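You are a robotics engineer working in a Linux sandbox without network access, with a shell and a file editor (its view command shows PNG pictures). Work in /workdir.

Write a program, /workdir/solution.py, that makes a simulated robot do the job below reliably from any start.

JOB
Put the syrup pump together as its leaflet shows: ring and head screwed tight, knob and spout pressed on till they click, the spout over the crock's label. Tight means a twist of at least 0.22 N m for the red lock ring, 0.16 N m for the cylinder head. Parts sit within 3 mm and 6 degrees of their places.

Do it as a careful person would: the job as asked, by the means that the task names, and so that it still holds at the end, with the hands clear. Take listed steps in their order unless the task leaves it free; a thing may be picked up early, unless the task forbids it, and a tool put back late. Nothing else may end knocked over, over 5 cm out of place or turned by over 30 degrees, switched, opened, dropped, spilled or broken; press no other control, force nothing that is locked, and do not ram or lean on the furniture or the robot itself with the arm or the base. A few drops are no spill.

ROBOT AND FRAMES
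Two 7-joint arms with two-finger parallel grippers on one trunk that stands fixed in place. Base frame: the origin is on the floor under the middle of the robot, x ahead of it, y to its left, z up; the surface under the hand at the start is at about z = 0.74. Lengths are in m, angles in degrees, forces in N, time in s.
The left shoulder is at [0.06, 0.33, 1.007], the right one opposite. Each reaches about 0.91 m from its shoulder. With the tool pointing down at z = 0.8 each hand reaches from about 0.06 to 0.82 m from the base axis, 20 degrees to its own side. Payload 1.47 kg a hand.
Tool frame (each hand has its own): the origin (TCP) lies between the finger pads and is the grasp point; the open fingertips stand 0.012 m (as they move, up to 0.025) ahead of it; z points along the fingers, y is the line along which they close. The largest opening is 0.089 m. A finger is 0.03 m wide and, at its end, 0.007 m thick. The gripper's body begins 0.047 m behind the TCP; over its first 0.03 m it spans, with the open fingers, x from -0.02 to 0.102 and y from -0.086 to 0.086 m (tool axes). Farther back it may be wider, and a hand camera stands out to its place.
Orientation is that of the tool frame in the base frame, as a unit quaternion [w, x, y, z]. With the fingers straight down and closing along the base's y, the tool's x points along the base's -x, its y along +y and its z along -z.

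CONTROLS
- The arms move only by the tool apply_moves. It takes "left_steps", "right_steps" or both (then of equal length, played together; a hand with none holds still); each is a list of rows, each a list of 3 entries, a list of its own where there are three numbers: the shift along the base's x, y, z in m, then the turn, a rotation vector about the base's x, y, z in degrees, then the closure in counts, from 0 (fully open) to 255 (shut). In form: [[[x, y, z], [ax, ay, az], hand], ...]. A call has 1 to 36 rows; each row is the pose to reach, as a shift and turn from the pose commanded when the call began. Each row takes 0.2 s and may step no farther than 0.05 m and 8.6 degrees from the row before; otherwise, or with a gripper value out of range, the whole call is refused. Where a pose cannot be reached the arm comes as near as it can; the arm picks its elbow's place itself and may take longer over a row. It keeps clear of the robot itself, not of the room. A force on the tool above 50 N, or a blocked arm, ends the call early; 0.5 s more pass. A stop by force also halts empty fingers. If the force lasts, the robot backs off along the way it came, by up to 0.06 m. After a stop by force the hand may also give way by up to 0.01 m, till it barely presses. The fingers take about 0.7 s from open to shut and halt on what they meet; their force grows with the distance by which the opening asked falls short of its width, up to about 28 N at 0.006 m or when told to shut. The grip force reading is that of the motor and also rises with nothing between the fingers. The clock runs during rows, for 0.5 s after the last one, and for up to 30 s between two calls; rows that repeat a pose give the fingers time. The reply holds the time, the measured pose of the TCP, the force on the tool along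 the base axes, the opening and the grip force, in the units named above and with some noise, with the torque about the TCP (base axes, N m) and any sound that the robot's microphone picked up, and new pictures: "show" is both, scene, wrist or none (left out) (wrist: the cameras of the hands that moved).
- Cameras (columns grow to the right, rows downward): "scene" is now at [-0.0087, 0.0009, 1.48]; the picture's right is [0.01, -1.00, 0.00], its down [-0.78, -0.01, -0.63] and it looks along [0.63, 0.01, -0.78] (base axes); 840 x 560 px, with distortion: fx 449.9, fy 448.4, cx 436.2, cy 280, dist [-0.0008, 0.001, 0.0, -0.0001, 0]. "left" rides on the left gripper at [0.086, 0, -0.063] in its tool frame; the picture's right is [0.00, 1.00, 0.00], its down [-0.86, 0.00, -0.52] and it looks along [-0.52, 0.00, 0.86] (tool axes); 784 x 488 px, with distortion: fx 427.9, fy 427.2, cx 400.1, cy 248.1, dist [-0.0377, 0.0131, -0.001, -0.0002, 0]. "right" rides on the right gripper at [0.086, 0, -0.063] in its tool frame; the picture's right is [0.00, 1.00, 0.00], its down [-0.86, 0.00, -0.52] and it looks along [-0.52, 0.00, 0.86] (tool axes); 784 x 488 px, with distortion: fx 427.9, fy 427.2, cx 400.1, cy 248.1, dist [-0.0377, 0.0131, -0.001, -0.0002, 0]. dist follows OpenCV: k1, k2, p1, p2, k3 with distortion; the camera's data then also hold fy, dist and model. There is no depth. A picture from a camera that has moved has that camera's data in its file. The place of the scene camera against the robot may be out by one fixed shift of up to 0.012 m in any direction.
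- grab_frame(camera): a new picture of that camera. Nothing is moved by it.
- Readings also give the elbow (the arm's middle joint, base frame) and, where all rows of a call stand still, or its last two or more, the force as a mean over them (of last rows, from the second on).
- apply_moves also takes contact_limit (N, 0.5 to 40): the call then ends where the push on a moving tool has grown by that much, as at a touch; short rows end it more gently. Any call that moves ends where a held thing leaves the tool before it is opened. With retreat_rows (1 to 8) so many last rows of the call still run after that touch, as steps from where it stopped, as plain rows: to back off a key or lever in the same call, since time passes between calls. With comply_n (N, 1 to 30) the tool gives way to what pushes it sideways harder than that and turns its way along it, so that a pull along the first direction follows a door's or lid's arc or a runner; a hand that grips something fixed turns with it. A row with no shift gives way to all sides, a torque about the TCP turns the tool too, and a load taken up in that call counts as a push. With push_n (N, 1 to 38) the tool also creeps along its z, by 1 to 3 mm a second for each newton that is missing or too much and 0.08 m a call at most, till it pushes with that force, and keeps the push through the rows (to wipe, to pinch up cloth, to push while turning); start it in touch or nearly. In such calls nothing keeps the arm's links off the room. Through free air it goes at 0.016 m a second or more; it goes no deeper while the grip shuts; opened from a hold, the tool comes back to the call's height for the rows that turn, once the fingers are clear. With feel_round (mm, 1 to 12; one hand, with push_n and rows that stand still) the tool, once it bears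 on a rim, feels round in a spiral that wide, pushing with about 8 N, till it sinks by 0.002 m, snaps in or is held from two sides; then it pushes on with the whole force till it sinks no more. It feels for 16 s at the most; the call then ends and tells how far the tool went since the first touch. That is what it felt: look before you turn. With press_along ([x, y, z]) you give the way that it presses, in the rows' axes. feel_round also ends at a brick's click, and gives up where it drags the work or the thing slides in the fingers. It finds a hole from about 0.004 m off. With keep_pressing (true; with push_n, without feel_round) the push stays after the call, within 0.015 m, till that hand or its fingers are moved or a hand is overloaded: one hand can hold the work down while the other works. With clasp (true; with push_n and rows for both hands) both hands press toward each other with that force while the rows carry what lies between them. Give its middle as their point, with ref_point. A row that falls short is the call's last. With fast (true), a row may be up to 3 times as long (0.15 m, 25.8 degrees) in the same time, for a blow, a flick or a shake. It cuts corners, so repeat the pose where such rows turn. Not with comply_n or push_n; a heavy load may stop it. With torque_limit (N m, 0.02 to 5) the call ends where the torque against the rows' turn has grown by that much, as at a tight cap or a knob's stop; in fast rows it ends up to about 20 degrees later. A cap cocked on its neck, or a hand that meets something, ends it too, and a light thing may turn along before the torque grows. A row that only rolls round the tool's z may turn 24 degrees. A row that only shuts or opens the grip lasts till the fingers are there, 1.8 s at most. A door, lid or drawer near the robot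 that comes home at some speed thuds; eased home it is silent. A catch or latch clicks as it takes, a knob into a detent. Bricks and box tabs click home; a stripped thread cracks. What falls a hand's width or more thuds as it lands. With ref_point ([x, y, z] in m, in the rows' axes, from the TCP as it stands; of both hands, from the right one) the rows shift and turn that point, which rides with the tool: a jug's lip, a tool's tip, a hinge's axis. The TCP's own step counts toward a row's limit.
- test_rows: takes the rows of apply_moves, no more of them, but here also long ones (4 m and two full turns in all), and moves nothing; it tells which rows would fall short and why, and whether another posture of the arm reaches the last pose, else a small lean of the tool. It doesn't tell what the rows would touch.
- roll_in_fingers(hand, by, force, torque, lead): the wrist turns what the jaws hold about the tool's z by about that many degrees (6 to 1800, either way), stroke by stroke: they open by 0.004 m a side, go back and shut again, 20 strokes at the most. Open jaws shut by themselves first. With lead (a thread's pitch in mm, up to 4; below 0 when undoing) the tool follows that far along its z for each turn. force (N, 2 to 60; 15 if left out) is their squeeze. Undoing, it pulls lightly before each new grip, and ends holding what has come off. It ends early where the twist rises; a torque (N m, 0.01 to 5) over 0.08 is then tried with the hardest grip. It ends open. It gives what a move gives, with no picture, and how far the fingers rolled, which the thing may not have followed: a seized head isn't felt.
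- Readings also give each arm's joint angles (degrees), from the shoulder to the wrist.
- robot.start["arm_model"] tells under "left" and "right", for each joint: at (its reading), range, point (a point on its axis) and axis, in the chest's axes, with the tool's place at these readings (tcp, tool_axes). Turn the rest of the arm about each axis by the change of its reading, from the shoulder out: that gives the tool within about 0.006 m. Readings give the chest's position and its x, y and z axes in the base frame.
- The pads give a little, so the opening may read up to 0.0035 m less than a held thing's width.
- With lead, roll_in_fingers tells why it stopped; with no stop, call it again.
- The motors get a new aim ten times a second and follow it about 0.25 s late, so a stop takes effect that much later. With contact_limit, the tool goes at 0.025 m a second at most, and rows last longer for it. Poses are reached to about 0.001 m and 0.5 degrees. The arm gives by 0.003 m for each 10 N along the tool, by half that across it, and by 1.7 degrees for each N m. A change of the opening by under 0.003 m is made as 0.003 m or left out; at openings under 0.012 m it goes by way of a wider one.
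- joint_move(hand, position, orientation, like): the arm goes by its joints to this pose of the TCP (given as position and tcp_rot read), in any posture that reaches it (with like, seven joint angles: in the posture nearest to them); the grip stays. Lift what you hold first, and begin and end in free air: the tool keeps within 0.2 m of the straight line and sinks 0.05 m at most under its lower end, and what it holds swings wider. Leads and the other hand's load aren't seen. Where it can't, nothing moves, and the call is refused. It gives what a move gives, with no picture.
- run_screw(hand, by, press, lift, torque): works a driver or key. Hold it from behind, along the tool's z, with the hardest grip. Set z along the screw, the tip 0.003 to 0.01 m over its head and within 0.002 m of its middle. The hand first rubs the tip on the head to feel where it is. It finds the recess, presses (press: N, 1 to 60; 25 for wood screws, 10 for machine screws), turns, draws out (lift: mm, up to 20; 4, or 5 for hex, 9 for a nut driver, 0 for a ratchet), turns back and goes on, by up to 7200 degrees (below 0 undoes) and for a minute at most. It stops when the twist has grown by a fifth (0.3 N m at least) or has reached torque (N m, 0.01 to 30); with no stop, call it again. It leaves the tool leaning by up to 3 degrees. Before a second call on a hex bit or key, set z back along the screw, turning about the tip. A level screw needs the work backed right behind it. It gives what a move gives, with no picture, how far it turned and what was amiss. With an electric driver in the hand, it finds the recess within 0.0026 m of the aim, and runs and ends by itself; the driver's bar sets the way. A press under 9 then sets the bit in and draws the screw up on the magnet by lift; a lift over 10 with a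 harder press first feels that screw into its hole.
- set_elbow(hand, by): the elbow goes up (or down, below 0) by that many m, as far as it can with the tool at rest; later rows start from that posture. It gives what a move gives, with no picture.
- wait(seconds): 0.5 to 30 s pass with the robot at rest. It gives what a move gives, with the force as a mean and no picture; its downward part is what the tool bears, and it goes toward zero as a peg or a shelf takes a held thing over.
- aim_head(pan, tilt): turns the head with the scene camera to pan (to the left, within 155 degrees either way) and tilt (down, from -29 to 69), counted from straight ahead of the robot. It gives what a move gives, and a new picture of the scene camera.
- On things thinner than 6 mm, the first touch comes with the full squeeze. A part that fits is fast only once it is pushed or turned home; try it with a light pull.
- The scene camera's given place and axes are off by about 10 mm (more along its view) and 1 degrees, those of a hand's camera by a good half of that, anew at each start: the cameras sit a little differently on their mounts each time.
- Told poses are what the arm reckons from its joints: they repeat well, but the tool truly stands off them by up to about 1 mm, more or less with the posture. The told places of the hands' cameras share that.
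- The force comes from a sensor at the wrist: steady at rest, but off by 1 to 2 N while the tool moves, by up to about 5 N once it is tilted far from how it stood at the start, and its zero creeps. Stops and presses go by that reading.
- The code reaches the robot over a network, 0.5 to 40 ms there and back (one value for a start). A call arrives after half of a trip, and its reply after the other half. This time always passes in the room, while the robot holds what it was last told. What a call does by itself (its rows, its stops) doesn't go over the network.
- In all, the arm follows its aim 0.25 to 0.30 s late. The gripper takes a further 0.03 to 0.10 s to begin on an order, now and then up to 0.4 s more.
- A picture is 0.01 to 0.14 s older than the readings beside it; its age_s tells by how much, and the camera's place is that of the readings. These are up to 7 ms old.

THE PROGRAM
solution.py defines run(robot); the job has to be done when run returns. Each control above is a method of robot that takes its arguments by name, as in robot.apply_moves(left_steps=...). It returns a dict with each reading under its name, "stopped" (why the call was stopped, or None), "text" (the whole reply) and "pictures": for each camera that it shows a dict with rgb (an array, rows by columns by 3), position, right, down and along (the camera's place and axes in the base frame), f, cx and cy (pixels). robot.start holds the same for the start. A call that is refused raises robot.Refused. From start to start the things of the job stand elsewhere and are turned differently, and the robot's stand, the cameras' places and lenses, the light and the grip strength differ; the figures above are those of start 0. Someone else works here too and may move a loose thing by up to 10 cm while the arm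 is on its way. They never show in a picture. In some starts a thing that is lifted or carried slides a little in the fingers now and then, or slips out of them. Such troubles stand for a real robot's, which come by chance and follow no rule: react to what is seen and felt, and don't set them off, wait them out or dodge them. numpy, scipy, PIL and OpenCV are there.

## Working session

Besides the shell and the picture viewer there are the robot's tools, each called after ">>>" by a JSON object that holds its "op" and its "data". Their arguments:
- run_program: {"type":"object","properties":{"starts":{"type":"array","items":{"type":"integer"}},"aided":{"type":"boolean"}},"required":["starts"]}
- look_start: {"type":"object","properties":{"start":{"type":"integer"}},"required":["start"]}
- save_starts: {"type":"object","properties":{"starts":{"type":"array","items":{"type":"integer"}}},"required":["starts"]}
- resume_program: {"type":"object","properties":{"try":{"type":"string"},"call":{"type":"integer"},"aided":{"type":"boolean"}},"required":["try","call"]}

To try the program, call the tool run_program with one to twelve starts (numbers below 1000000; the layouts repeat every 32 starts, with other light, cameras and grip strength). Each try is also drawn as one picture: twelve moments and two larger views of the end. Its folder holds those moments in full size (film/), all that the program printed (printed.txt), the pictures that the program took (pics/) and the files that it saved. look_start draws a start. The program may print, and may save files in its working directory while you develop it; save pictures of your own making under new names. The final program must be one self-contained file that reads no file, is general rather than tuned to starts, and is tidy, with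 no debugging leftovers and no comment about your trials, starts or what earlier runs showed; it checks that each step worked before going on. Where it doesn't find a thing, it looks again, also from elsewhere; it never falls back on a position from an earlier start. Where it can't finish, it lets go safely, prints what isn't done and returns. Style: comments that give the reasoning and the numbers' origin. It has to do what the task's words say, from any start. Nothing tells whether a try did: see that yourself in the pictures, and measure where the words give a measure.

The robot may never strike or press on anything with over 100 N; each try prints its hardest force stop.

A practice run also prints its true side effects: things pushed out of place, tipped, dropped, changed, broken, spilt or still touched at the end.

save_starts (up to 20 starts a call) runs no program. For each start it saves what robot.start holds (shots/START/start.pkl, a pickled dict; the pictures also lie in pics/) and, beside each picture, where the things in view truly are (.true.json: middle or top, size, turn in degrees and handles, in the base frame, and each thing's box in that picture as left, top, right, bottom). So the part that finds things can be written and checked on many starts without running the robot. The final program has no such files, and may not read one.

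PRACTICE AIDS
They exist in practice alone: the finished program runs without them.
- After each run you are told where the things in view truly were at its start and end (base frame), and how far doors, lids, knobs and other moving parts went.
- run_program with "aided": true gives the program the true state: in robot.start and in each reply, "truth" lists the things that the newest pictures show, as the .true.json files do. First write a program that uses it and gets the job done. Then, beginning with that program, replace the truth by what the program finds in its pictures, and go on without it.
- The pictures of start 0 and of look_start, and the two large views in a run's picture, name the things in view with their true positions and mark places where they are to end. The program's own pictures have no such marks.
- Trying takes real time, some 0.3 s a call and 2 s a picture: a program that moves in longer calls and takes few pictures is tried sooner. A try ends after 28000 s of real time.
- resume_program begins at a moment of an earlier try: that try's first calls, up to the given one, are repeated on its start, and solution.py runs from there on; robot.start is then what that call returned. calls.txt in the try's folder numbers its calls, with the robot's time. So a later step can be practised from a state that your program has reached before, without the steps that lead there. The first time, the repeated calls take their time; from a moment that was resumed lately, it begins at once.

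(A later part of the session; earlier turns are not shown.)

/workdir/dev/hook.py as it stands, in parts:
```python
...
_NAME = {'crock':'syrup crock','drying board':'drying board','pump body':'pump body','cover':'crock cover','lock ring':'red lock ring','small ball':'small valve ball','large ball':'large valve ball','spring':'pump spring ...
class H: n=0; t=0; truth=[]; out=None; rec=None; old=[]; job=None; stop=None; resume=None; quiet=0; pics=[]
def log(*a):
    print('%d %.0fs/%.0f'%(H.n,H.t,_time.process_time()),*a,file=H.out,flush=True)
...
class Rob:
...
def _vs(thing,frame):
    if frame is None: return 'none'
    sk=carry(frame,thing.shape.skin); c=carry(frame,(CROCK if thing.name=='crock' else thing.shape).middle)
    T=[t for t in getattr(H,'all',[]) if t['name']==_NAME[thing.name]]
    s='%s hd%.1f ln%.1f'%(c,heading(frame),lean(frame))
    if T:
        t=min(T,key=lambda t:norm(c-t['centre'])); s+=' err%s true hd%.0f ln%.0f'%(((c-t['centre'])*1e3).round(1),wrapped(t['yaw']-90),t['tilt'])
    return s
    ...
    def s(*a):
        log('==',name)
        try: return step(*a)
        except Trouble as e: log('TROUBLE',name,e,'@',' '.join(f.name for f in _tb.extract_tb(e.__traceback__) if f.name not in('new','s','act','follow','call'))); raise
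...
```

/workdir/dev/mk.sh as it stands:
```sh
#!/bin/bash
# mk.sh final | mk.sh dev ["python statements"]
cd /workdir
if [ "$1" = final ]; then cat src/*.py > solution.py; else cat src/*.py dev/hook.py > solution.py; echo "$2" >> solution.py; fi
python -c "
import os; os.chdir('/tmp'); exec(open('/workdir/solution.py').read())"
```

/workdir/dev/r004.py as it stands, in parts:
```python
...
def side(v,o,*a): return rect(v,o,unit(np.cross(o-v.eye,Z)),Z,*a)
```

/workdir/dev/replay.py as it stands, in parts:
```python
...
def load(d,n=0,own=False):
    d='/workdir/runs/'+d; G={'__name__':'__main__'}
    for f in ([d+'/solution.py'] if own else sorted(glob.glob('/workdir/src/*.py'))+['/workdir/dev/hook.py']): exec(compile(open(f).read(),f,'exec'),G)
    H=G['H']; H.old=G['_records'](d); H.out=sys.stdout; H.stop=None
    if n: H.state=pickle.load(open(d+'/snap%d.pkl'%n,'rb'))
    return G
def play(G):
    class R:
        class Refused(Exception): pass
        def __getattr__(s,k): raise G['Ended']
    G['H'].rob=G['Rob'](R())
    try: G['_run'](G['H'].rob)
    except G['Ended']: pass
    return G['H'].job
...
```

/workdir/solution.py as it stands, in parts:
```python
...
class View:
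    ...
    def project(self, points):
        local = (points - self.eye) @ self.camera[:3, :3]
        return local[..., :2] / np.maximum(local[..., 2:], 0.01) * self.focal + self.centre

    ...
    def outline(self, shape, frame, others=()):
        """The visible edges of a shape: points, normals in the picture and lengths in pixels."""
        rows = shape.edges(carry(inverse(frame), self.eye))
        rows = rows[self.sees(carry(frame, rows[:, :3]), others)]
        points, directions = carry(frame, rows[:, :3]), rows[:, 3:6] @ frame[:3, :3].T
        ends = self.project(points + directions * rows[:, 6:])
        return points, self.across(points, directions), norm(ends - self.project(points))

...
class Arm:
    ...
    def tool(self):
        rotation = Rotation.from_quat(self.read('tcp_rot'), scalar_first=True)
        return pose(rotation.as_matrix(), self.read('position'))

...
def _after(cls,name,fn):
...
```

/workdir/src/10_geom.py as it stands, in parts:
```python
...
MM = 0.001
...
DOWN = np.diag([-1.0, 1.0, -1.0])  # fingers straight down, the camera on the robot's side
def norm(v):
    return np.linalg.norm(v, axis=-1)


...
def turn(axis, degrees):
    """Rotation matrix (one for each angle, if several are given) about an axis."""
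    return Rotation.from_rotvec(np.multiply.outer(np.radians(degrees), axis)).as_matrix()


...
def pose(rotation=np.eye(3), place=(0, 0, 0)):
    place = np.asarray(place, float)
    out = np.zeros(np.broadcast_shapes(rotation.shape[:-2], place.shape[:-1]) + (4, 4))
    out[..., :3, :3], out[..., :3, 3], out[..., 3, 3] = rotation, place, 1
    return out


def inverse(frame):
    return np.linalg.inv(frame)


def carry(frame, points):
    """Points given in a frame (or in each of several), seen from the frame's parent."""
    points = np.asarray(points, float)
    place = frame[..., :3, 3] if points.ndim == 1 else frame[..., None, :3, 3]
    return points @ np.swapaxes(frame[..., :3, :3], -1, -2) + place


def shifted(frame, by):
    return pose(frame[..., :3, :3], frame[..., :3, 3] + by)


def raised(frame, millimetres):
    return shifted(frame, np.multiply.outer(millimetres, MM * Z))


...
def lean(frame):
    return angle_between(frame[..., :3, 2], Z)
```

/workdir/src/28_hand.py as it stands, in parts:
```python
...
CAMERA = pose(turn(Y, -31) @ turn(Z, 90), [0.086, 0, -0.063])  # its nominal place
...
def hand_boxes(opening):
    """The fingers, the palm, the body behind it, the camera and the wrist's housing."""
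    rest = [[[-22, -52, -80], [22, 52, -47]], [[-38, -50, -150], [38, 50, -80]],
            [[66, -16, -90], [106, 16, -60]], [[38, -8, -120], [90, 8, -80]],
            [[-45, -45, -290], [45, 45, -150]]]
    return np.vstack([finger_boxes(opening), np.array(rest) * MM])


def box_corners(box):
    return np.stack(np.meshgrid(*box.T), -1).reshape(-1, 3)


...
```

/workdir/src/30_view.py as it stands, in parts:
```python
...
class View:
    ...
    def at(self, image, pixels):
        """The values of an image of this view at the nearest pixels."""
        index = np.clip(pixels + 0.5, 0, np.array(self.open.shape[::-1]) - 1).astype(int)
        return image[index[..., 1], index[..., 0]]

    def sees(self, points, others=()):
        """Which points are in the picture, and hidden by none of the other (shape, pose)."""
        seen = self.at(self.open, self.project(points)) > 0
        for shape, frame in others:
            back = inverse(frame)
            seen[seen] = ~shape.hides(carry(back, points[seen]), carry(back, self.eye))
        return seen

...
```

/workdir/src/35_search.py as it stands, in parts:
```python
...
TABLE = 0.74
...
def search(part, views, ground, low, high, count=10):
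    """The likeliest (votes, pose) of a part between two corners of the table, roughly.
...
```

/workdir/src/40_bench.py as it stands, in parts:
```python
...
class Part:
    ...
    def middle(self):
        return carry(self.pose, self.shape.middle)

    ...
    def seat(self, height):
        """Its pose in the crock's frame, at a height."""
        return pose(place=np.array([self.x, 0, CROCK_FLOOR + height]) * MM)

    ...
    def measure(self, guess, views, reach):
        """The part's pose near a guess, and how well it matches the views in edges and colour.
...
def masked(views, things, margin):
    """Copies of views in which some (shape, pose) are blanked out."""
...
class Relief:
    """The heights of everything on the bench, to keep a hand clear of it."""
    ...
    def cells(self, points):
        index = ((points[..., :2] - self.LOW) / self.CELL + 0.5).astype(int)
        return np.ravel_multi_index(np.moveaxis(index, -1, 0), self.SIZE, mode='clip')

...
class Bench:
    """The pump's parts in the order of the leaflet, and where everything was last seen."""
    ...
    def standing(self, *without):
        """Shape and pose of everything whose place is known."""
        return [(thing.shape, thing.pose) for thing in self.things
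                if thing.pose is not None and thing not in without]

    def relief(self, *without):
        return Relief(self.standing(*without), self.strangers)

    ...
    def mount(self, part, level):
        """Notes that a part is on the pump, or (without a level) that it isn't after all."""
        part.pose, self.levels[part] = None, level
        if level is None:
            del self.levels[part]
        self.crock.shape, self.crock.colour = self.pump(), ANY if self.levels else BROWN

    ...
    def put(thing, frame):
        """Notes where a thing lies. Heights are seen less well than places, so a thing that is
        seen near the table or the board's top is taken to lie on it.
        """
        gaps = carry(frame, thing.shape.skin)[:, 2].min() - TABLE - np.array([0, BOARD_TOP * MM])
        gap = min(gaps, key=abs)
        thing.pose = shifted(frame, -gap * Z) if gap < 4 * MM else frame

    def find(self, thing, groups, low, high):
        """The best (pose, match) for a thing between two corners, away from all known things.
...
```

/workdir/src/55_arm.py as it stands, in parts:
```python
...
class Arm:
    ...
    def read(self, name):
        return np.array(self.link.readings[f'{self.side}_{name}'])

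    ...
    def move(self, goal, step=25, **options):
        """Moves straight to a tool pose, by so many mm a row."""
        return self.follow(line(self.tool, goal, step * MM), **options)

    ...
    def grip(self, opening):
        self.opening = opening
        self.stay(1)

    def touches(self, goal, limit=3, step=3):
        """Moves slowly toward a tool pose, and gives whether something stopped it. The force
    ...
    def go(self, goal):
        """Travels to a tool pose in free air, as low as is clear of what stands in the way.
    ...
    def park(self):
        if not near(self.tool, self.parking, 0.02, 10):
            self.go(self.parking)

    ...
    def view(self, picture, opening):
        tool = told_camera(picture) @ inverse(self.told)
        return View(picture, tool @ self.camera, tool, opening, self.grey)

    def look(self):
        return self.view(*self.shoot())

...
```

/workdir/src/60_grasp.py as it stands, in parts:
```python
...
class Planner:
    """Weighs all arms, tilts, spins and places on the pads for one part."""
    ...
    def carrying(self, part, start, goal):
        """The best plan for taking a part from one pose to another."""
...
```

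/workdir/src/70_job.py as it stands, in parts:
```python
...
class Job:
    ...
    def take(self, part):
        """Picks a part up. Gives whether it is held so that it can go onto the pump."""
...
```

View /workdir/dev/a.png

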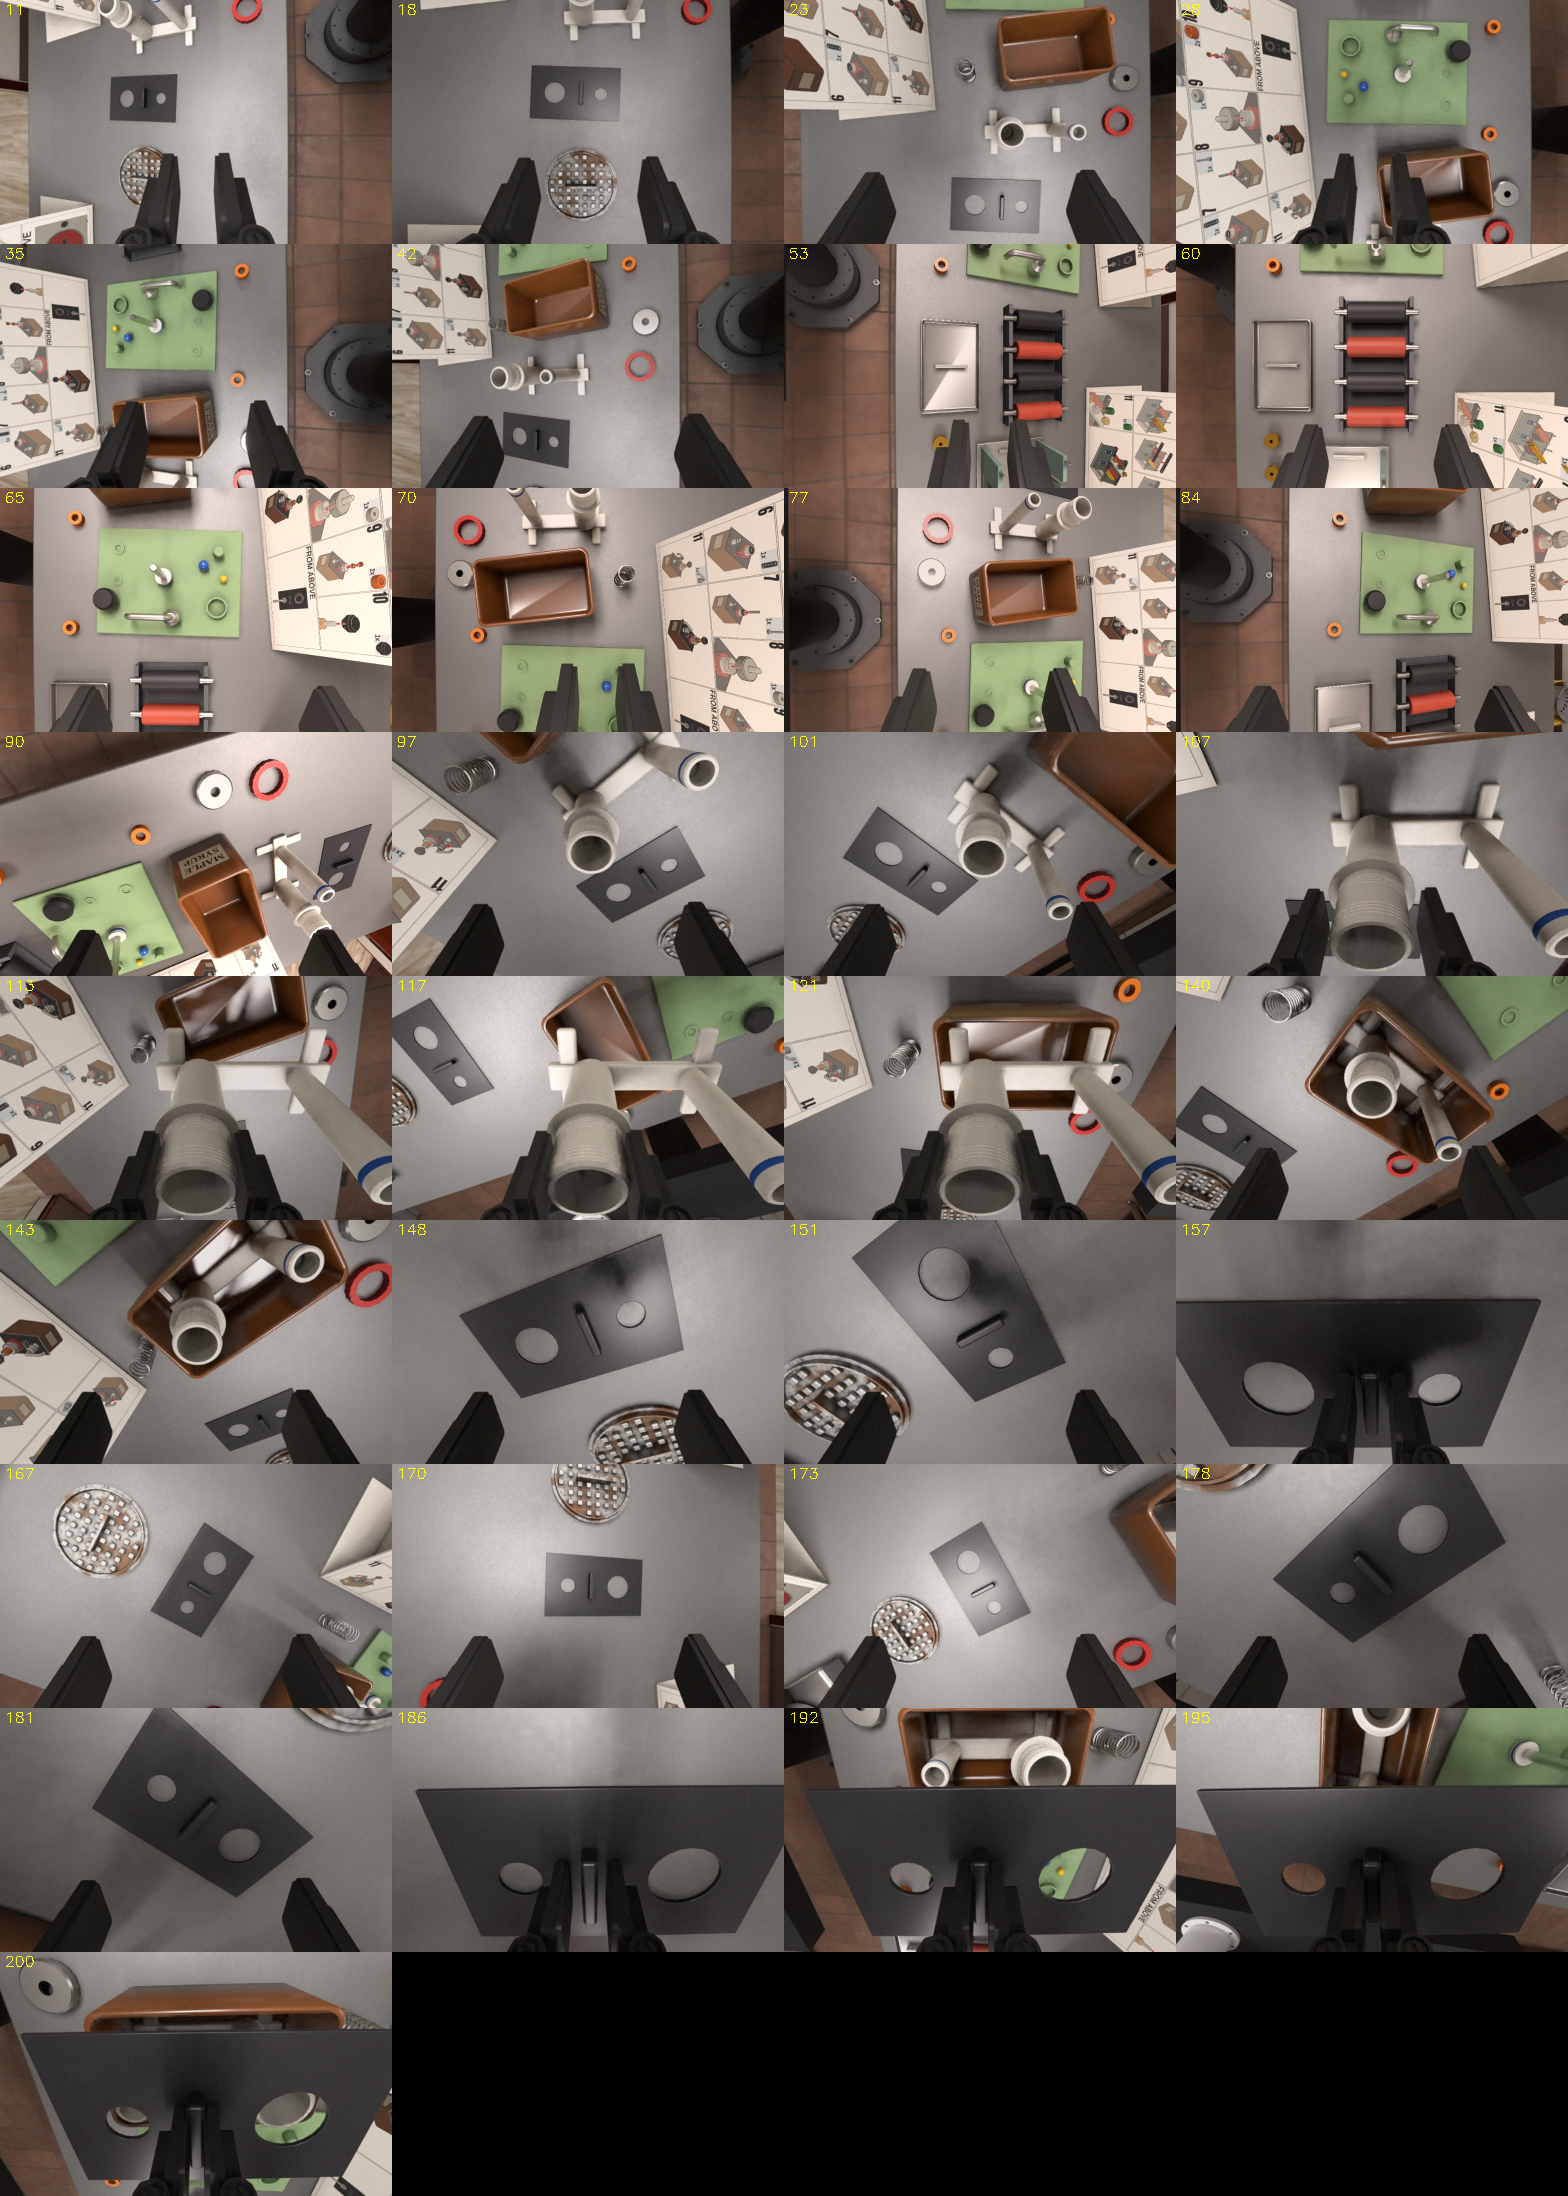

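```bash
cd /workdir && export OMP_NUM_THREADS=1 OPENBLAS_NUM_THREADS=1; cat > dev/sv.py <<'E'
"""survey(run): the survey's views of a recorded try, with its truth"""
import sys,io,os,pickle
sys.path.insert(0,'/workdir/dev'); import replay
def survey(r):
    G=replay.load(r); G['H'].out=io.StringIO(); H=G['H']; groups=[]
    link=G['Link'](type('R',(),dict(start=H.old[0][2])))
    b=G['Bench']()
    for side in('left','right'):
        arm=G['Arm'](link,side,b); shots=[]
        for k,kw,rep in H.old:
            if k=='wait': w=rep[side+'_width']
            if k=='grab_frame' and kw['camera']==side and len(shots)<6: shots.append((G['_rgb'](rep)['pictures'][side],w))
        f='/workdir/runs/%s/cam_%s.pkl'%(r,side)
        if not os.path.exists(f): pickle.dump(G['camera_in_tool'](shots)[0],open(f,'wb'))
        arm.camera=pickle.load(open(f,'rb')); np=G['np']
        pixels = np.vstack([p['rgb'][::8, ::8].reshape(-1, 3) for p, _ in shots]); arm.grey = np.median((pixels + 1.0) / (pixels.mean(1, keepdims=True) + 1), 0)
        groups.append([arm.view(*s) for s in shots])
    H.all=pickle.load(open('/workdir/dev/truth.pkl','rb'))[int(r.split('start')[1])%32]; H.out=sys.stdout
    return G,b,groups
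E
cat > /tmp/s.py <<'E'
exec(open('/workdir/dev/sv.py').read())
G,b,groups=survey('023_start9'); globals().update(G)
for t in b.things[:9]:
    if t.name in('spring','plunger'):
        known = b.standing(t, b.board, b.cover); ground = Relief([(top.shape, top.pose) for top in (b.board, b.cover)])
        for g in groups:
            vs=masked(g,known,3)
            for v,f in search(t,vs,ground.under,(0.2, -0.5), (0.95, 0.58),20):
                m=carry(f,t.shape.middle); v3=sorted(vs, key=lambda view: norm(view.eye - m) - view.sees(m))[:3]
                print(t.name,v,_vs(t,f),'%.2f'%t.measure(f,v3,7)[1])
    f,m=b.find(t,groups,(0.2, -0.5), (0.95, 0.58))
    if m>.3: b.put(t,f)
E
python /tmp/s.py | sed -E 's/ +/ /g; s/true hd[-0-9]+ ln0//' | awk '/find/ || NR%20<12 || /err\[ ?-?[0-9]\.[0-9]? +-?[0-9]\./'
```

```text
0 0s/7 find crock m0.59 [0.572 0.072 0.791] hd-173.6 ln0.0 err[ 1.6 -0.7 1.3] 
0 0s/17 find drying board m0.41 [ 0.614 -0.13 0.753] hd-1.7 ln0.0 err[-3.1 -3.3 -1.4] 
0 0s/23 find pump body m0.51 [0.604 0.205 0.805] hd-178.6 ln0.0 err[ 2.2 -1.6 1.3] 
0 0s/28 find cover m0.63 [0.659 0.349 0.748] hd177.2 ln0.0 err[-1. -3. 0.3] 
0 0s/30 find lock ring m0.59 [0.422 0.189 0.747] hd-63.6 ln0.0 err[-1.3 -2.4 1. ] 
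0 0s/31 find small ball m0.38 [ 0.716 -0.125 0.754] hd0.1 ln0.0 err[-1.7 -2.7 -0.1] 
0 0s/32 find large ball m0.45 [ 0.68 -0.101 0.756] hd0.0 ln0.0 err[-1.9 -2.6 -0.7] 
spring 2986 [ 0.808 -0.016 0.768] hd120.0 ln60.0 err[ 98. -115. -6.7]  0.11
spring 2695 [0.796 0.004 0.773] hd90.0 ln45.0 err[ 86. -95. -1.9]  0.13
spring 2235 [ 0.792 -0.02 0.773] hd126.0 ln45.0 err[ 82. -119. -1.9]  0.10
spring 2063 [0.812 0.004 0.768] hd90.0 ln60.0 err[102. -95. -6.7]  0.12
spring 1534 [0.712 0.088 0.776] hd180.0 ln15.0 err[ 2. -11. 0.7]  0.32
spring 1494 [0.664 0.532 0.768] hd165.0 ln60.0 err[-46. 433. -6.7]  0.14
spring 1489 [ 0.832 -0.172 0.776] hd180.0 ln15.0 err[ 122. -271. 0.7]  0.16
spring 1467 [0.788 0.124 0.768] hd90.0 ln60.0 err[78. 25. -6.7]  0.11
spring 1429 [0.8 0.144 0.762] hd-12.9 ln75.0 err[ 90. 45. -13.4]  0.06
spring 1414 [0.792 0.108 0.768] hd120.0 ln60.0 err[82. 9. -6.7]  0.10
spring 1402 [ 0.84 -0.004 0.762] hd115.7 ln75.0 err[ 130. -103. -13.4]  0.13
spring 1394 [0.84 0.156 0.754] hd180.0 ln90.0 err[130. 57. -21.4]  0.07
spring 3318 [ 0.616 -0.316 0.754] hd180.0 ln90.0 err[ -94. -415. -21.4]  0.16
spring 3266 [ 0.636 -0.316 0.754] hd180.0 ln90.0 err[ -74. -415. -21.4]  0.16
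spring 3150 [0.804 0.008 0.773] hd72.0 ln45.0 err[ 94. -91. -1.9]  0.12
spring 3014 [ 0.652 -0.312 0.754] hd0.0 ln90.0 err[ -58. -411. -21.4]  0.16
spring 2377 [ 0.636 -0.3 0.754] hd0.0 ln90.0 err[ -74. -399. -21.4]  0.13
spring 2375 [0.828 0.008 0.773] hd-72.0 ln45.0 err[118. -91. -1.9]  0.15
spring 2344 [0.788 0.008 0.773] hd72.0 ln45.0 err[ 78. -91. -1.9]  0.13
spring 2327 [ 0.632 -0.444 0.762] hd0.0 ln75.0 err[ -78. -543. -13.4]  0.20
spring 2297 [ 0.824 -0.164 0.773] hd-54.0 ln45.0 err[ 114. -263. -1.9]  0.09
spring 2224 [ 0.648 -0.448 0.754] hd0.0 ln90.0 err[ -62. -547. -21.4]  0.21
spring 2134 [ 0.664 -0.3 0.754] hd180.0 ln90.0 err[ -46. -399. -21.4]  0.11
spring 2124 [ 0.84 -0.164 0.768] hd-90.0 ln60.0 err[ 130. -263. -6.7]  0.13
0 0s/51 find spring m0.18 [ 0.599 -0.316 0.753] hd89.7 ln83.6 err[-110.8 -414.8 -21.9] 
plunger 2354 [0.812 0.16 0.778] hd112.5 ln55.0 err[202. 279. -17.]  0.24
plunger 2112 [0.792 0.16 0.787] hd98.2 ln33.0 err[182. 279. -8.5]  0.22
plunger 2078 [0.792 0.004 0.789] hd-102.9 ln22.0 err[182. 123. -6.3]  0.19
plunger 1555 [ 0.608 -0.12 0.796] hd0.0 ln0.0 err[-2. -1. 0.5]  0.51
plunger 1529 [ 0.792 -0.056 0.753] hd180.0 ln99.0 err[182. 63. -42.5]  0.24
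plunger 1498 [0.66 0.516 0.772] hd-80.0 ln66.0 err[ 50. 635. -23.3]  0.28
plunger 1493 [0.772 0.116 0.756] hd0.0 ln88.0 err[162. 235. -38.8]  0.24
plunger 1460 [0.804 0.084 0.787] hd81.8 ln33.0 err[194. 203. -8.5]  0.20
plunger 1459 [ 0.788 -0.076 0.753] hd170.5 ln99.0 err[178. 43. -42.5]  0.24
plunger 1448 [0.652 0.496 0.783] hd-110.8 ln44.0 err[ 42. 615. -12.2]  0.21
plunger 1435 [0.772 0.048 0.753] hd28.4 ln99.0 err[162. 167. -42.5]  0.09
plunger 1425 [ 0.844 -0.024 0.753] hd56.8 ln99.0 err[234. 95. -42.5]  0.14
plunger 1419 [0.668 0.54 0.783] hd-96.9 ln44.0 err[ 58. 659. -12.2]  0.21
plunger 4053 [ 0.604 -0.288 0.756] hd94.7 ln88.0 err[ -6. -169. -38.8]  0.21
plunger 3656 [ 0.644 -0.292 0.753] hd-94.7 ln99.0 err[ 34. -173. -42.5]  0.24
plunger 2887 [ 0.56 -0.328 0.753] hd180.0 ln99.0 err[ -50. -209. -42.5]  0.28
plunger 2367 [ 0.648 -0.312 0.753] hd-94.7 ln99.0 err[ 38. -193. -42.5]  0.19
plunger 2349 [ 0.596 -0.192 0.78 ] hd-90.0 ln66.0 err[-14. -73. -15.2]  0.28
plunger 2319 [ 0.632 -0.344 0.753] hd-94.7 ln99.0 err[ 22. -225. -42.5]  0.31
plunger 2283 [ 0.56 -0.36 0.753] hd0.0 ln99.0 err[ -50. -241. -42.5]  0.30
plunger 2249 [ 0.62 -0.42 0.756] hd85.3 ln88.0 err[ 10. -301. -38.8]  0.20
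plunger 2242 [ 0.804 -0.136 0.756] hd-151.6 ln88.0 err[194. -17. -38.8]  0.15
plunger 2192 [ 0.612 -0.12 0.797] hd180.0 ln11.0 err[ 2. -1. 2.]  0.43
plunger 2188 [ 0.46 -0.324 0.756] hd-94.7 ln88.0 err[-150. -205. -38.8]  0.21
plunger 2151 [ 0.604 -0.308 0.753] hd75.8 ln99.0 err[ -6. -189. -42.5]  0.15
0 0s/73 find plunger m0.33 [ 0.855 -0.253 0.766] hd-4.1 ln63.1 err[ 245.2 -134.3 -28.6] 
```

```bash
cd /workdir && export OMP_NUM_THREADS=1 OPENBLAS_NUM_THREADS=1; cat > dev/feas.py <<'E'
import sys,io,os,pickle,time
sys.path.insert(0,'/workdir/dev'); import replay
G,j=replay.at('023_start0',70); globals().update(G); H.out=io.StringIO()
TR=pickle.load(open('/workdir/dev/truth.pkl','rb'))
def layout(s,side=1):
    b=Bench(); T=list(TR[s]); b.strangers=np.zeros(Relief.SIZE,np.float32)
    for t in b.things:
        u=next((u for u in T if u['name']==_NAME[t.name]),None)
        if u is None: continue
        T.remove(u); R=turn(Z,u['yaw']-90+180*(t is b.board))
        if u['tilt']>12: R=turn(Z,u['yaw'])@turn(X,side*u['tilt'])
        t.pose=pose(R,np.array(u['centre'])-R@t.shape.middle)
        low=carry(t.pose,t.shape.skin)[:,2].min()
        if low<TABLE: t.pose=shifted(t.pose,(TABLE-low)*Z)
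    j.bench=b; j.crock=b.crock
    for a in j.arms: a.bench=b
    return b
if __name__=='__main__' and len(sys.argv)>1:
  for s in map(int,sys.argv[1:]):
    b=layout(s); out=[]
    for p in b.parts:
        if p.pose is not None:
            pl=Planner(j.arms,b.relief(p),[]).carrying(p,p.pose,b.crock.pose@p.seat(p.home if p.torque else p.loose))
            out.append('%s%s%.0f/%.0f'%('~'*int(lean(p.pose)>12),pl.arm.side[0],pl.cost,180-lean(pl.goal@pl.grasp)) if pl.arm else 'NO:%s%s'%(p.name,p.middle[:2].round(2)))
        else: out.append('?')
        b.mount(p,p.home)
    print(s,b.crock.pose[:2,3].round(2),*out,flush=True)
E
time (python dev/feas.py $(seq 0 15) > /tmp/a.txt & python dev/feas.py $(seq 16 31) > /tmp/b.txt; wait); cat /tmp/a.txt /tmp/b.txt
```

```text
0 [0.62 0.05] l1/15 l6/0 l3/0 r3/0 l2/0 l1/15 l1/15 l6/15 r21/60 r6/15 l2/15 ~l11/30
1 [ 0.54 -0.  ] l1/0 l4/0 r3/0 r1/0 r1/0 r1/15 r1/0 l4/0 r3/0 r3/0 l1/0 ~r13/75
2 [ 0.52 -0.03] l1/0 l4/0 r3/0 r1/0 l2/0 r1/0 r1/0 l4/0 r3/0 r3/0 r1/15 ~r13/60
3 [0.59 0.15] l1/0 l6/0 l3/0 l4/0 l1/0 l3/30 l2/30 l4/0 l3/0 l7/0 l2/15 l12/15
4 [0.61 0.07] l2/15 l6/0 l3/0 r5/0 l6/30 l1/15 l1/15 l4/0 NO:collar[0.75 0.04] ~r11/30 r3/15 ~r13/75
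5 [0.57 0.01] l1/0 l6/0 r3/0 l4/0 r16/60 r1/0 l2/15 l4/0 r6/0 l3/0 l1/15 r8/15
6 [0.59 0.16] l1/0 l6/0 l3/0 l4/15 l1/0 r3/30 l1/0 l4/0 l3/0 l3/0 l1/0 l8/15
7 [0.56 0.1 ] l1/0 l6/0 l3/0 r4/15 r3/15 l1/0 l1/0 l4/0 l3/0 l3/0 l1/0 r8/15
8 [0.66 0.15] l1/15 l6/0 l3/0 ? l2/0 ~r3/30 l3/15 l6/0 l5/15 l5/15 l1/15 r7/15
9 [0.57 0.07] l1/0 l3/0 l3/0 r3/0 r4/15 l1/15 l1/15 l4/0 l3/0 l3/0 l1/0 r12/15
10 [0.63 0.06] l1/15 l4/0 l4/0 r4/15 r10/30 l1/15 l1/15 l5/15 l7/15 r7/30 l1/15 r8/15
11 [0.56 0.07] l1/0 l6/0 l3/0 r2/0 l1/0 ~r6/75 l1/15 l4/0 l3/0 l5/15 r2/15 ~r22/45
12 [0.42 0.06] l1/0 l6/0 r3/0 l1/0 l1/0 l1/0 ~l2/30 l5/15 l3/0 ~r9/30 l1/0 ~r17/90
13 [0.73 0.15] l3/30 l8/0 l7/15 l6/15 l3/15 l2/15 l2/30 l11/30 l7/30 NO:collar[0.86 0.19] NO:knob[0.87 0.04] ~r14/90
14 [0.53 0.05] l1/0 l6/0 l3/0 l2/0 l3/0 l1/0 ~r2/30 l4/0 r3/0 l3/0 ~l3/45 l8/15
15 [0.66 0.1 ] l2/15 l6/0 l5/15 l4/0 l2/15 l1/15 l1/15 l6/15 l7/30 l5/15 l2/15 r8/15
16 [ 0.52 -0.05] l1/0 l6/0 l3/0 r1/0 r1/0 r1/0 r1/0 r4/0 l3/0 r3/0 r1/0 ~r21/45
17 [0.5  0.11] l1/0 l6/0 l3/0 l1/0 r3/0 l1/0 r1/15 l4/0 l3/0 r4/0 l1/0 ~l13/60
18 [0.57 0.07] l1/0 l6/0 l3/0 r1/0 l1/0 ~r6/75 ~r4/30 l4/0 ~l13/0 ? l1/0 r12/15
19 [0.59 0.12] l1/0 l4/0 l3/0 r2/0 r4/15 l1/0 l1/0 l4/0 l4/0 l5/15 r3/15 r8/15
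20 [ 0.64 -0.04] l4/30 l8/15 r3/0 r4/15 r1/0 r1/15 ~l7/45 r4/0 r3/0 r3/0 r1/0 ~l12/45
21 [0.56 0.09] l1/0 l4/0 l3/0 l1/0 l1/0 l1/0 l1/0 l4/0 r5/15 l4/0 l2/0 l8/15
22 [0.63 0.09] l1/15 l6/0 l3/0 r8/45 r5/30 l3/15 l1/15 l6/15 l5/0 l5/15 l3/15 ~r13/45
23 [0.49 0.12] l1/0 l6/0 l3/0 l1/0 l1/0 r1/0 l1/0 l4/0 l3/0 l3/0 r1/0 NO:spout[ 0.7  -0.16]
24 [0.57 0.16] l1/0 l6/0 l3/0 l1/0 l1/0 l1/0 r2/30 l4/0 l3/0 l3/0 l1/0 ~l23/105
25 [0.62 0.06] l1/15 l6/0 l4/0 l8/15 r2/15 r2/15 l1/15 l5/0 l5/15 r12/45 l1/15 r6/15
26 [0.61 0.05] l1/15 l6/0 l3/0 r5/15 r7/15 l1/15 r1/15 l6/0 r7/15 r6/15 r1/15 ~r14/75
27 [ 0.69 -0.04] r2/30 l11/30 r7/15 r2/0 r4/15 ~r2/30 r2/30 r11/30 r7/30 l7/30 r3/30 r8/15
28 [0.68 0.  ] l1/15 l9/15 r3/0 l6/30 l2/0 l1/15 r1/15 l6/15 r7/30 r6/15 r8/45 NO:spout[ 0.59 -0.24]
29 [0.67 0.  ] l3/30 l6/0 l6/15 r2/0 l3/15 r2/15 r2/30 r7/30 r7/30 ~l8/45 ~r3/45 ~r12/75
30 [0.57 0.11] l1/0 l6/0 l3/0 l1/0 l1/0 ~l6/75 l1/15 l4/0 l3/0 l3/0 ~r7/45 NO:spout[0.42 0.09]
31 [0.44 0.15] l1/0 l6/0 l3/0 r4/15 l1/0 l1/0 r1/0 l4/0 l3/0 r3/0 l1/0 l8/0
real	1m41.086s
user	2m59.109s
sys	0m2.893s
```

```bash
cd /workdir && export OMP_NUM_THREADS=1 OPENBLAS_NUM_THREADS=1; cat > dev/ov.py <<'E'
"""ov.py run snapshot firstcall lastcall [scale] [cols]: replays and draws what is known onto the views"""
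import sys,io,os,pickle
sys.path.insert(0,'/workdir/dev'); import replay
r,n,a,b=sys.argv[1],*map(int,sys.argv[2:5]); k=float(sys.argv[5]) if len(sys.argv)>5 else 1; cols=int(sys.argv[6]) if len(sys.argv)>6 else 2
G=replay.load(r,n,own='_snap' in open('/workdir/runs/%s/solution.py'%r).read()); globals().update(G); H.out=io.StringIO(); ims=[]
def draw(v,arm):
    if a<=H.n<=b:
        im=v.rgb[:,:,::-1].copy()
        for shape,f in arm.bench.standing()+([(arm.held.shape,v.tool@arm.hold)] if arm.held else []):
            for u in v.project(v.outline(shape,f)[0]): cv2.circle(im,tuple(np.round(u*8).astype(int)),6,(255,0,255),-1,cv2.LINE_AA,3)
        im=cv2.resize(im,None,fx=k,fy=k,interpolation=cv2.INTER_AREA); cv2.putText(im,str(H.n),(4,14),0,.5,(0,255,255),1); ims.append(im)
    if H.n>=b: raise Ended
_after(Arm,'look',draw)
replay.play(G)
while len(ims)%cols: ims.append(0*ims[0])
cv2.imwrite('/workdir/dev/a.png',np.vstack([np.hstack(ims[i:i+cols]) for i in range(0,len(ims),cols)]))
E
python dev/ov.py 023_start19 362 362 390 0.8 2
```

```text
large ball: the fingers came down on something
```

View /workdir/dev/a.png

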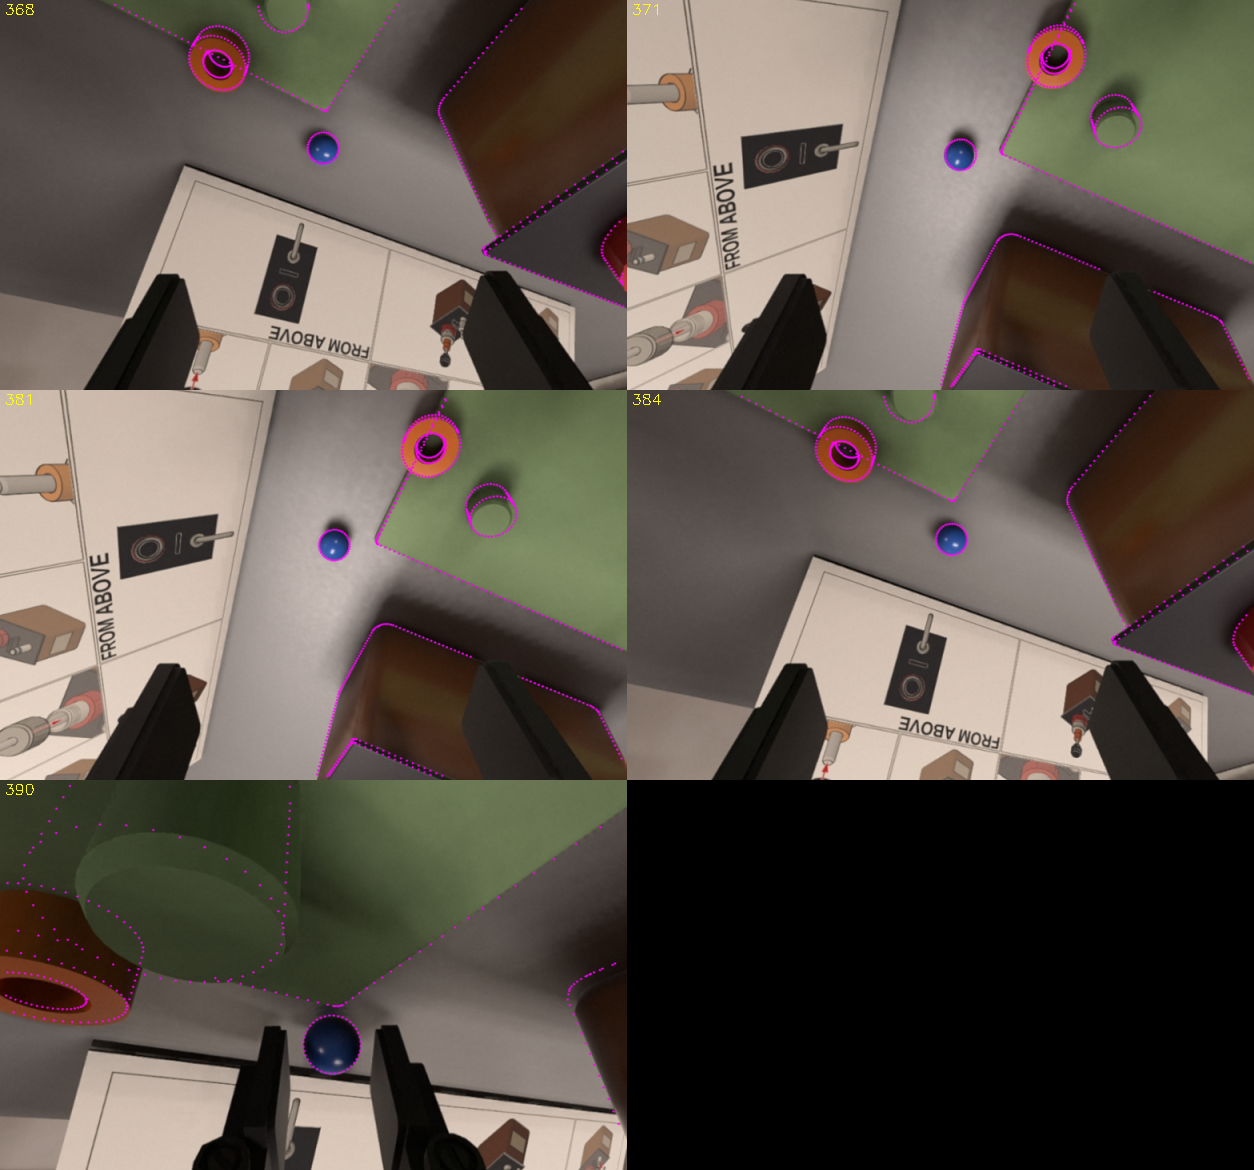

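```bash
cd /workdir && export OMP_NUM_THREADS=1 OPENBLAS_NUM_THREADS=1; cat > dev/near.py <<'E'
"""near.py run snapshot call side: what the hand was nearest to at that call"""
import sys,io,os,pickle
sys.path.insert(0,'/workdir/dev'); import replay
from scipy.spatial import cKDTree
r,n,c,side=sys.argv[1],int(sys.argv[2]),int(sys.argv[3]),sys.argv[4]
G,j=replay.at(r,n); globals().update(G)
R=[x for x in H.old if not isinstance(x[2],str)]
for k,kw,rep in R[c-1:c+1]: print(k,rep['stopped'],rep[side+'_position'],rep[side+'_contact_force'],rep[side+'_torque'])
j.link.readings.update(R[c][2]); arm=j.arms[side=='right']; w=float(arm.read('width'))
print(arm.tool.round(3),w)
for box in hand_boxes(w):
    g=np.stack(np.meshgrid(*[np.linspace(a,b,15) for a,b in box.T]),-1).reshape(-1,3); P=carry(arm.tool,g); best=(9,)
    for t in j.bench.things:
        if t.pose is None: continue
        S=carry(t.pose,t.shape.skin); d,i=cKDTree(S).query(P); k=d.argmin()
        best=min(best,(round(d[k]*1e3,1)/1e3,t.name,tuple((carry(inverse(arm.tool),S[i[k]])*1e3).round().tolist())))
    rel=j.bench.relief(); print((box*1e3).round().tolist(),best,'strangers',(rel.strangers.take(rel.cells(P))-P[:,2]).max().round(3))
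E
python dev/near.py 023_start19 362 375 left;  python dev/near.py 023_start9 313 444 right
```

```text
apply_moves stopped in row 11 (left hand): the force on the tool changed by as much as was asked; the commanded pose now lies on the row's line, as far along as the tool got [0.7204, 0.0313, 0.7783] [-0.4, 1.2, 0.8] [-0.13, 0.0, -0.01]
apply_moves stopped in row 3 (left hand): the force on the tool changed by as much as was asked; the commanded pose now lies on the row's line, as far along as the tool got [0.7201, 0.0314, 0.7782] [-0.3, 0.8, 0.8] [-0.1, -0.01, 0.01]
[[ 0.477 -0.869  0.128  0.72 ]
 [-0.842 -0.494 -0.217  0.031]
 [ 0.252 -0.005 -0.968  0.778]
 [ 0.     0.     0.     1.   ]] 0.0288
[[-16.0, 14.0, 6.0], [16.0, 21.0, 25.0]] (np.float64(0.004200000000000001), 'large ball', (-7.0, 10.0, 26.0)) strangers -0.75
[[-16.0, 14.0, -12.0], [16.0, 28.0, 6.0]] (np.float64(0.0165), 'large ball', (-7.0, 6.0, 20.0)) strangers -0.768
[[-14.0, 16.0, -43.0], [14.0, 48.0, -12.0]] (np.float64(0.033600000000000005), 'large ball', (-6.0, 5.0, 19.0)) strangers -0.786
[[-16.0, -21.0, 6.0], [16.0, -14.0, 25.0]] (np.float64(0.0067), 'large ball', (-4.0, -8.0, 26.0)) strangers -0.75
[[-16.0, -28.0, -12.0], [16.0, -14.0, 6.0]] (np.float64(0.0177), 'large ball', (-6.0, -5.0, 21.0)) strangers -0.769
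[[-14.0, -48.0, -43.0], [14.0, -16.0, -12.0]] (np.float64(0.0345), 'large ball', (-7.0, -3.0, 19.0)) strangers -0.787
[[-22.0, -52.0, -80.0], [22.0, 52.0, -47.0]] (np.float64(0.0198), 'crock', (-42.0, 21.0, -77.0)) strangers -0.818
[[-38.0, -50.0, -150.0], [38.0, 50.0, -80.0]] (np.float64(0.0048), 'crock', (-42.0, 21.0, -77.0)) strangers -0.846
[[66.0, -16.0, -90.0], [106.0, 16.0, -60.0]] (np.float64(0.09720000000000001), 'collar', (45.0, 45.0, 30.0)) strangers -0.853
[[38.0, -8.0, -120.0], [90.0, 8.0, -80.0]] (np.float64(0.0809), 'crock', (-42.0, 21.0, -77.0)) strangers -0.865
[[-45.0, -45.0, -290.0], [45.0, 45.0, -150.0]] (np.float64(0.0466), 'crock', (-82.0, 37.0, -121.0)) strangers -0.912
apply_moves stopped in row 3 (right hand): the force on the tool changed by as much as was asked; the commanded pose now lies on the row's line, as far along as the tool got [0.6783, -0.1086, 0.8166] [0.2, -1.1, 1.1] [0.0, 0.07, 0.05]
apply_moves stopped in row 4 (right hand): the force on the tool changed by as much as was asked; the commanded pose now lies on the row's line, as far along as the tool got [0.6788, -0.109, 0.8163] [-0.2, -1.0, 1.6] [-0.03, 0.06, 0.0]
[[ 0.421  0.809  0.411  0.679]
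 [ 0.572 -0.588  0.571 -0.109]
 [ 0.704 -0.006 -0.711  0.816]
 [ 0.     0.     0.     1.   ]] 0.0296
[[-16.0, 15.0, 6.0], [16.0, 22.0, 25.0]] (np.float64(0.0258), 'large ball', (-30.0, 1.0, 42.0)) strangers -0.787
[[-16.0, 15.0, -12.0], [16.0, 29.0, 6.0]] (np.float64(0.04), 'large ball', (-32.0, 0.0, 39.0)) strangers -0.801
[[-14.0, 17.0, -43.0], [14.0, 49.0, -12.0]] (np.float64(0.057), 'large ball', (-33.0, -1.0, 39.0)) strangers -0.815
[[-16.0, -22.0, 6.0], [16.0, -15.0, 25.0]] (np.float64(0.022600000000000002), 'large ball', (-30.0, -7.0, 41.0)) strangers -0.788
[[-16.0, -29.0, -12.0], [16.0, -15.0, 6.0]] (np.float64(0.038), 'large ball', (-31.0, -6.0, 39.0)) strangers -0.801
[[-14.0, -49.0, -43.0], [14.0, -17.0, -12.0]] (np.float64(0.055200000000000006), 'large ball', (-33.0, -6.0, 38.0)) strangers -0.815
[[-22.0, -52.0, -80.0], [22.0, 52.0, -47.0]] (np.float64(0.060899999999999996), 'spout', (-83.0, 1.0, -59.0)) strangers -0.834
[[-38.0, -50.0, -150.0], [38.0, 50.0, -80.0]] (np.float64(0.049100000000000005), 'spout', (-83.0, -2.0, -61.0)) strangers -0.846
[[66.0, -16.0, -90.0], [106.0, 16.0, -60.0]] (np.float64(0.1377), 'crock', (90.0, -94.0, 54.0)) strangers -0.905
[[38.0, -8.0, -120.0], [90.0, 8.0, -80.0]] (np.float64(0.1227), 'spout', (-83.0, 1.0, -59.0)) strangers -0.9
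[[-45.0, -45.0, -290.0], [45.0, 45.0, -150.0]] (np.float64(0.0911), 'spout', (-103.0, -38.0, -80.0)) strangers -0.12
```

```bash
cd /workdir && export OMP_NUM_THREADS=1 OPENBLAS_NUM_THREADS=1; ls runs/023_start19/film runs/023_start19/pics | head -30; cat > /tmp/s.py <<'E'
import cv2,glob,numpy as np
ims=[]
for r in ('023_start19','023_start3','023_start0'):
    for f in sorted(glob.glob('/workdir/runs/%s/film/*.png'%r)+glob.glob('/workdir/runs/%s/film/*.jpg'%r)): ims.append((f,cv2.imread(f).shape))
print(ims[:16])
E
python /tmp/s.py
```

```text
runs/023_start19/film:
00_0s.png
01_35s.png
02_86s.png
03_169s.png
04_267s.png
05_372s.png
06_570s.png
07_786s.png
08_973s.png
09_1138s.png
10_1404s.png
11_1636s.png

runs/023_start19/pics:
000_left.json
000_left.png
000_right.json
000_right.png
000_scene.json
000_scene.png
009_left.json
009_left.png
016_left.json
016_left.png
021_left.json
021_left.png
026_left.json
026_left.png
033_left.json
[('/workdir/runs/023_start19/film/00_0s.png', (400, 640, 3)), ('/workdir/runs/023_start19/film/01_35s.png', (400, 640, 3)), ('/workdir/runs/023_start19/film/02_86s.png', (400, 640, 3)), ('/workdir/runs/023_start19/film/03_169s.png', (400, 640, 3)), ('/workdir/runs/023_start19/film/04_267s.png', (400, 640, 3)), ('/workdir/runs/023_start19/film/05_372s.png', (400, 640, 3)), ('/workdir/runs/023_start19/film/06_570s.png', (400, 640, 3)), ('/workdir/runs/023_start19/film/07_786s.png', (400, 640, 3)), ('/workdir/runs/023_start19/film/08_973s.png', (400, 640, 3)), ('/workdir/runs/023_start19/film/09_1138s.png', (400, 640, 3)), ('/workdir/runs/023_start19/film/10_1404s.png', (400, 640, 3)), ('/workdir/runs/023_start19/film/11_1636s.png', (400, 640, 3)), ('/workdir/runs/023_start3/film/00_0s.png', (400, 640, 3)), ('/workdir/runs/023_start3/film/01_35s.png',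 (400, 640, 3)), ('/workdir/runs/023_start3/film/02_75s.png', (400, 640, 3)), ('/workdir/runs/023_start3/film/03_144s.png', (400, 640, 3))]
```

```bash
cd /workdir && cat > dev/exp_hand.py <<'E'
def _run(robot):
    job=Job(robot); L,R=job.arms; job.bench.strangers[:]=0; R.park()
    t=[t for t in robot.start['truth'] if t['name']=='pump body'][0]
    riser=np.array(t['centre'])+turn(Z,t['yaw']-90)@[.05,0,0]; riser[2]=.74+.1289
    log(riser)
    flat=turn(X,-90)@DOWN   # z along -y
    log(flat)
    first=True
    for opening,name,down in ((.029,'-x',[-1,0,0]),(.029,'diag',[-1,1,0]),(.029,'y',[0,1,0]),(.065,'y',[0,1,0])):
        best=min((flat@turn(Z,a) for a in range(0,360,45)),key=lambda r:(r@down)[2])
        L.grip(opening)
        for back in ((0,20,40,55,65,75,85,100,120,150,180,210) if name=='-x' else (55,75,100,130,170) if name=='diag' else (10,25,40,60,80,100,120)):
            f=pose(best,riser+best[:,2]*back*MM)
            if first: L.go(raised(f,200)); first=False
            L.move(raised(f,100)); 
            L.touches(raised(f,8),2.5,5)
            log('PROBE',opening,name,back,(carry(inverse(L.tool),riser)*1e3).round(1))
            L.move(raised(f,100))
        L.move(raised(f,160))
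    # pictures of the hand
    L.grip(.029)
    for a in (0,90):
        L.go(pose(turn(Z,a)@DOWN,[.45,.12,.95]))
        rot=turn(X,90)@turn(Z,90)@turn(Y,31)@DOWN
        R.go(pose(rot,np.array([.45,-.2,1.05])-rot@CAMERA[:3,3])) if not a else 0
        v=R.look(); im=v.rgb[:,:,::-1].copy()
        for box in hand_boxes(.029): cv2.polylines(im,[cv2.convexHull(v.project(carry(L.tool,box_corners(box))).astype(np.int32))],True,(255,0,255))
        cv2.imwrite('hand%d.png'%a,im)
E
dev/mk.sh dev "$(cat dev/exp_hand.py)"
```

```text
(no output)
```

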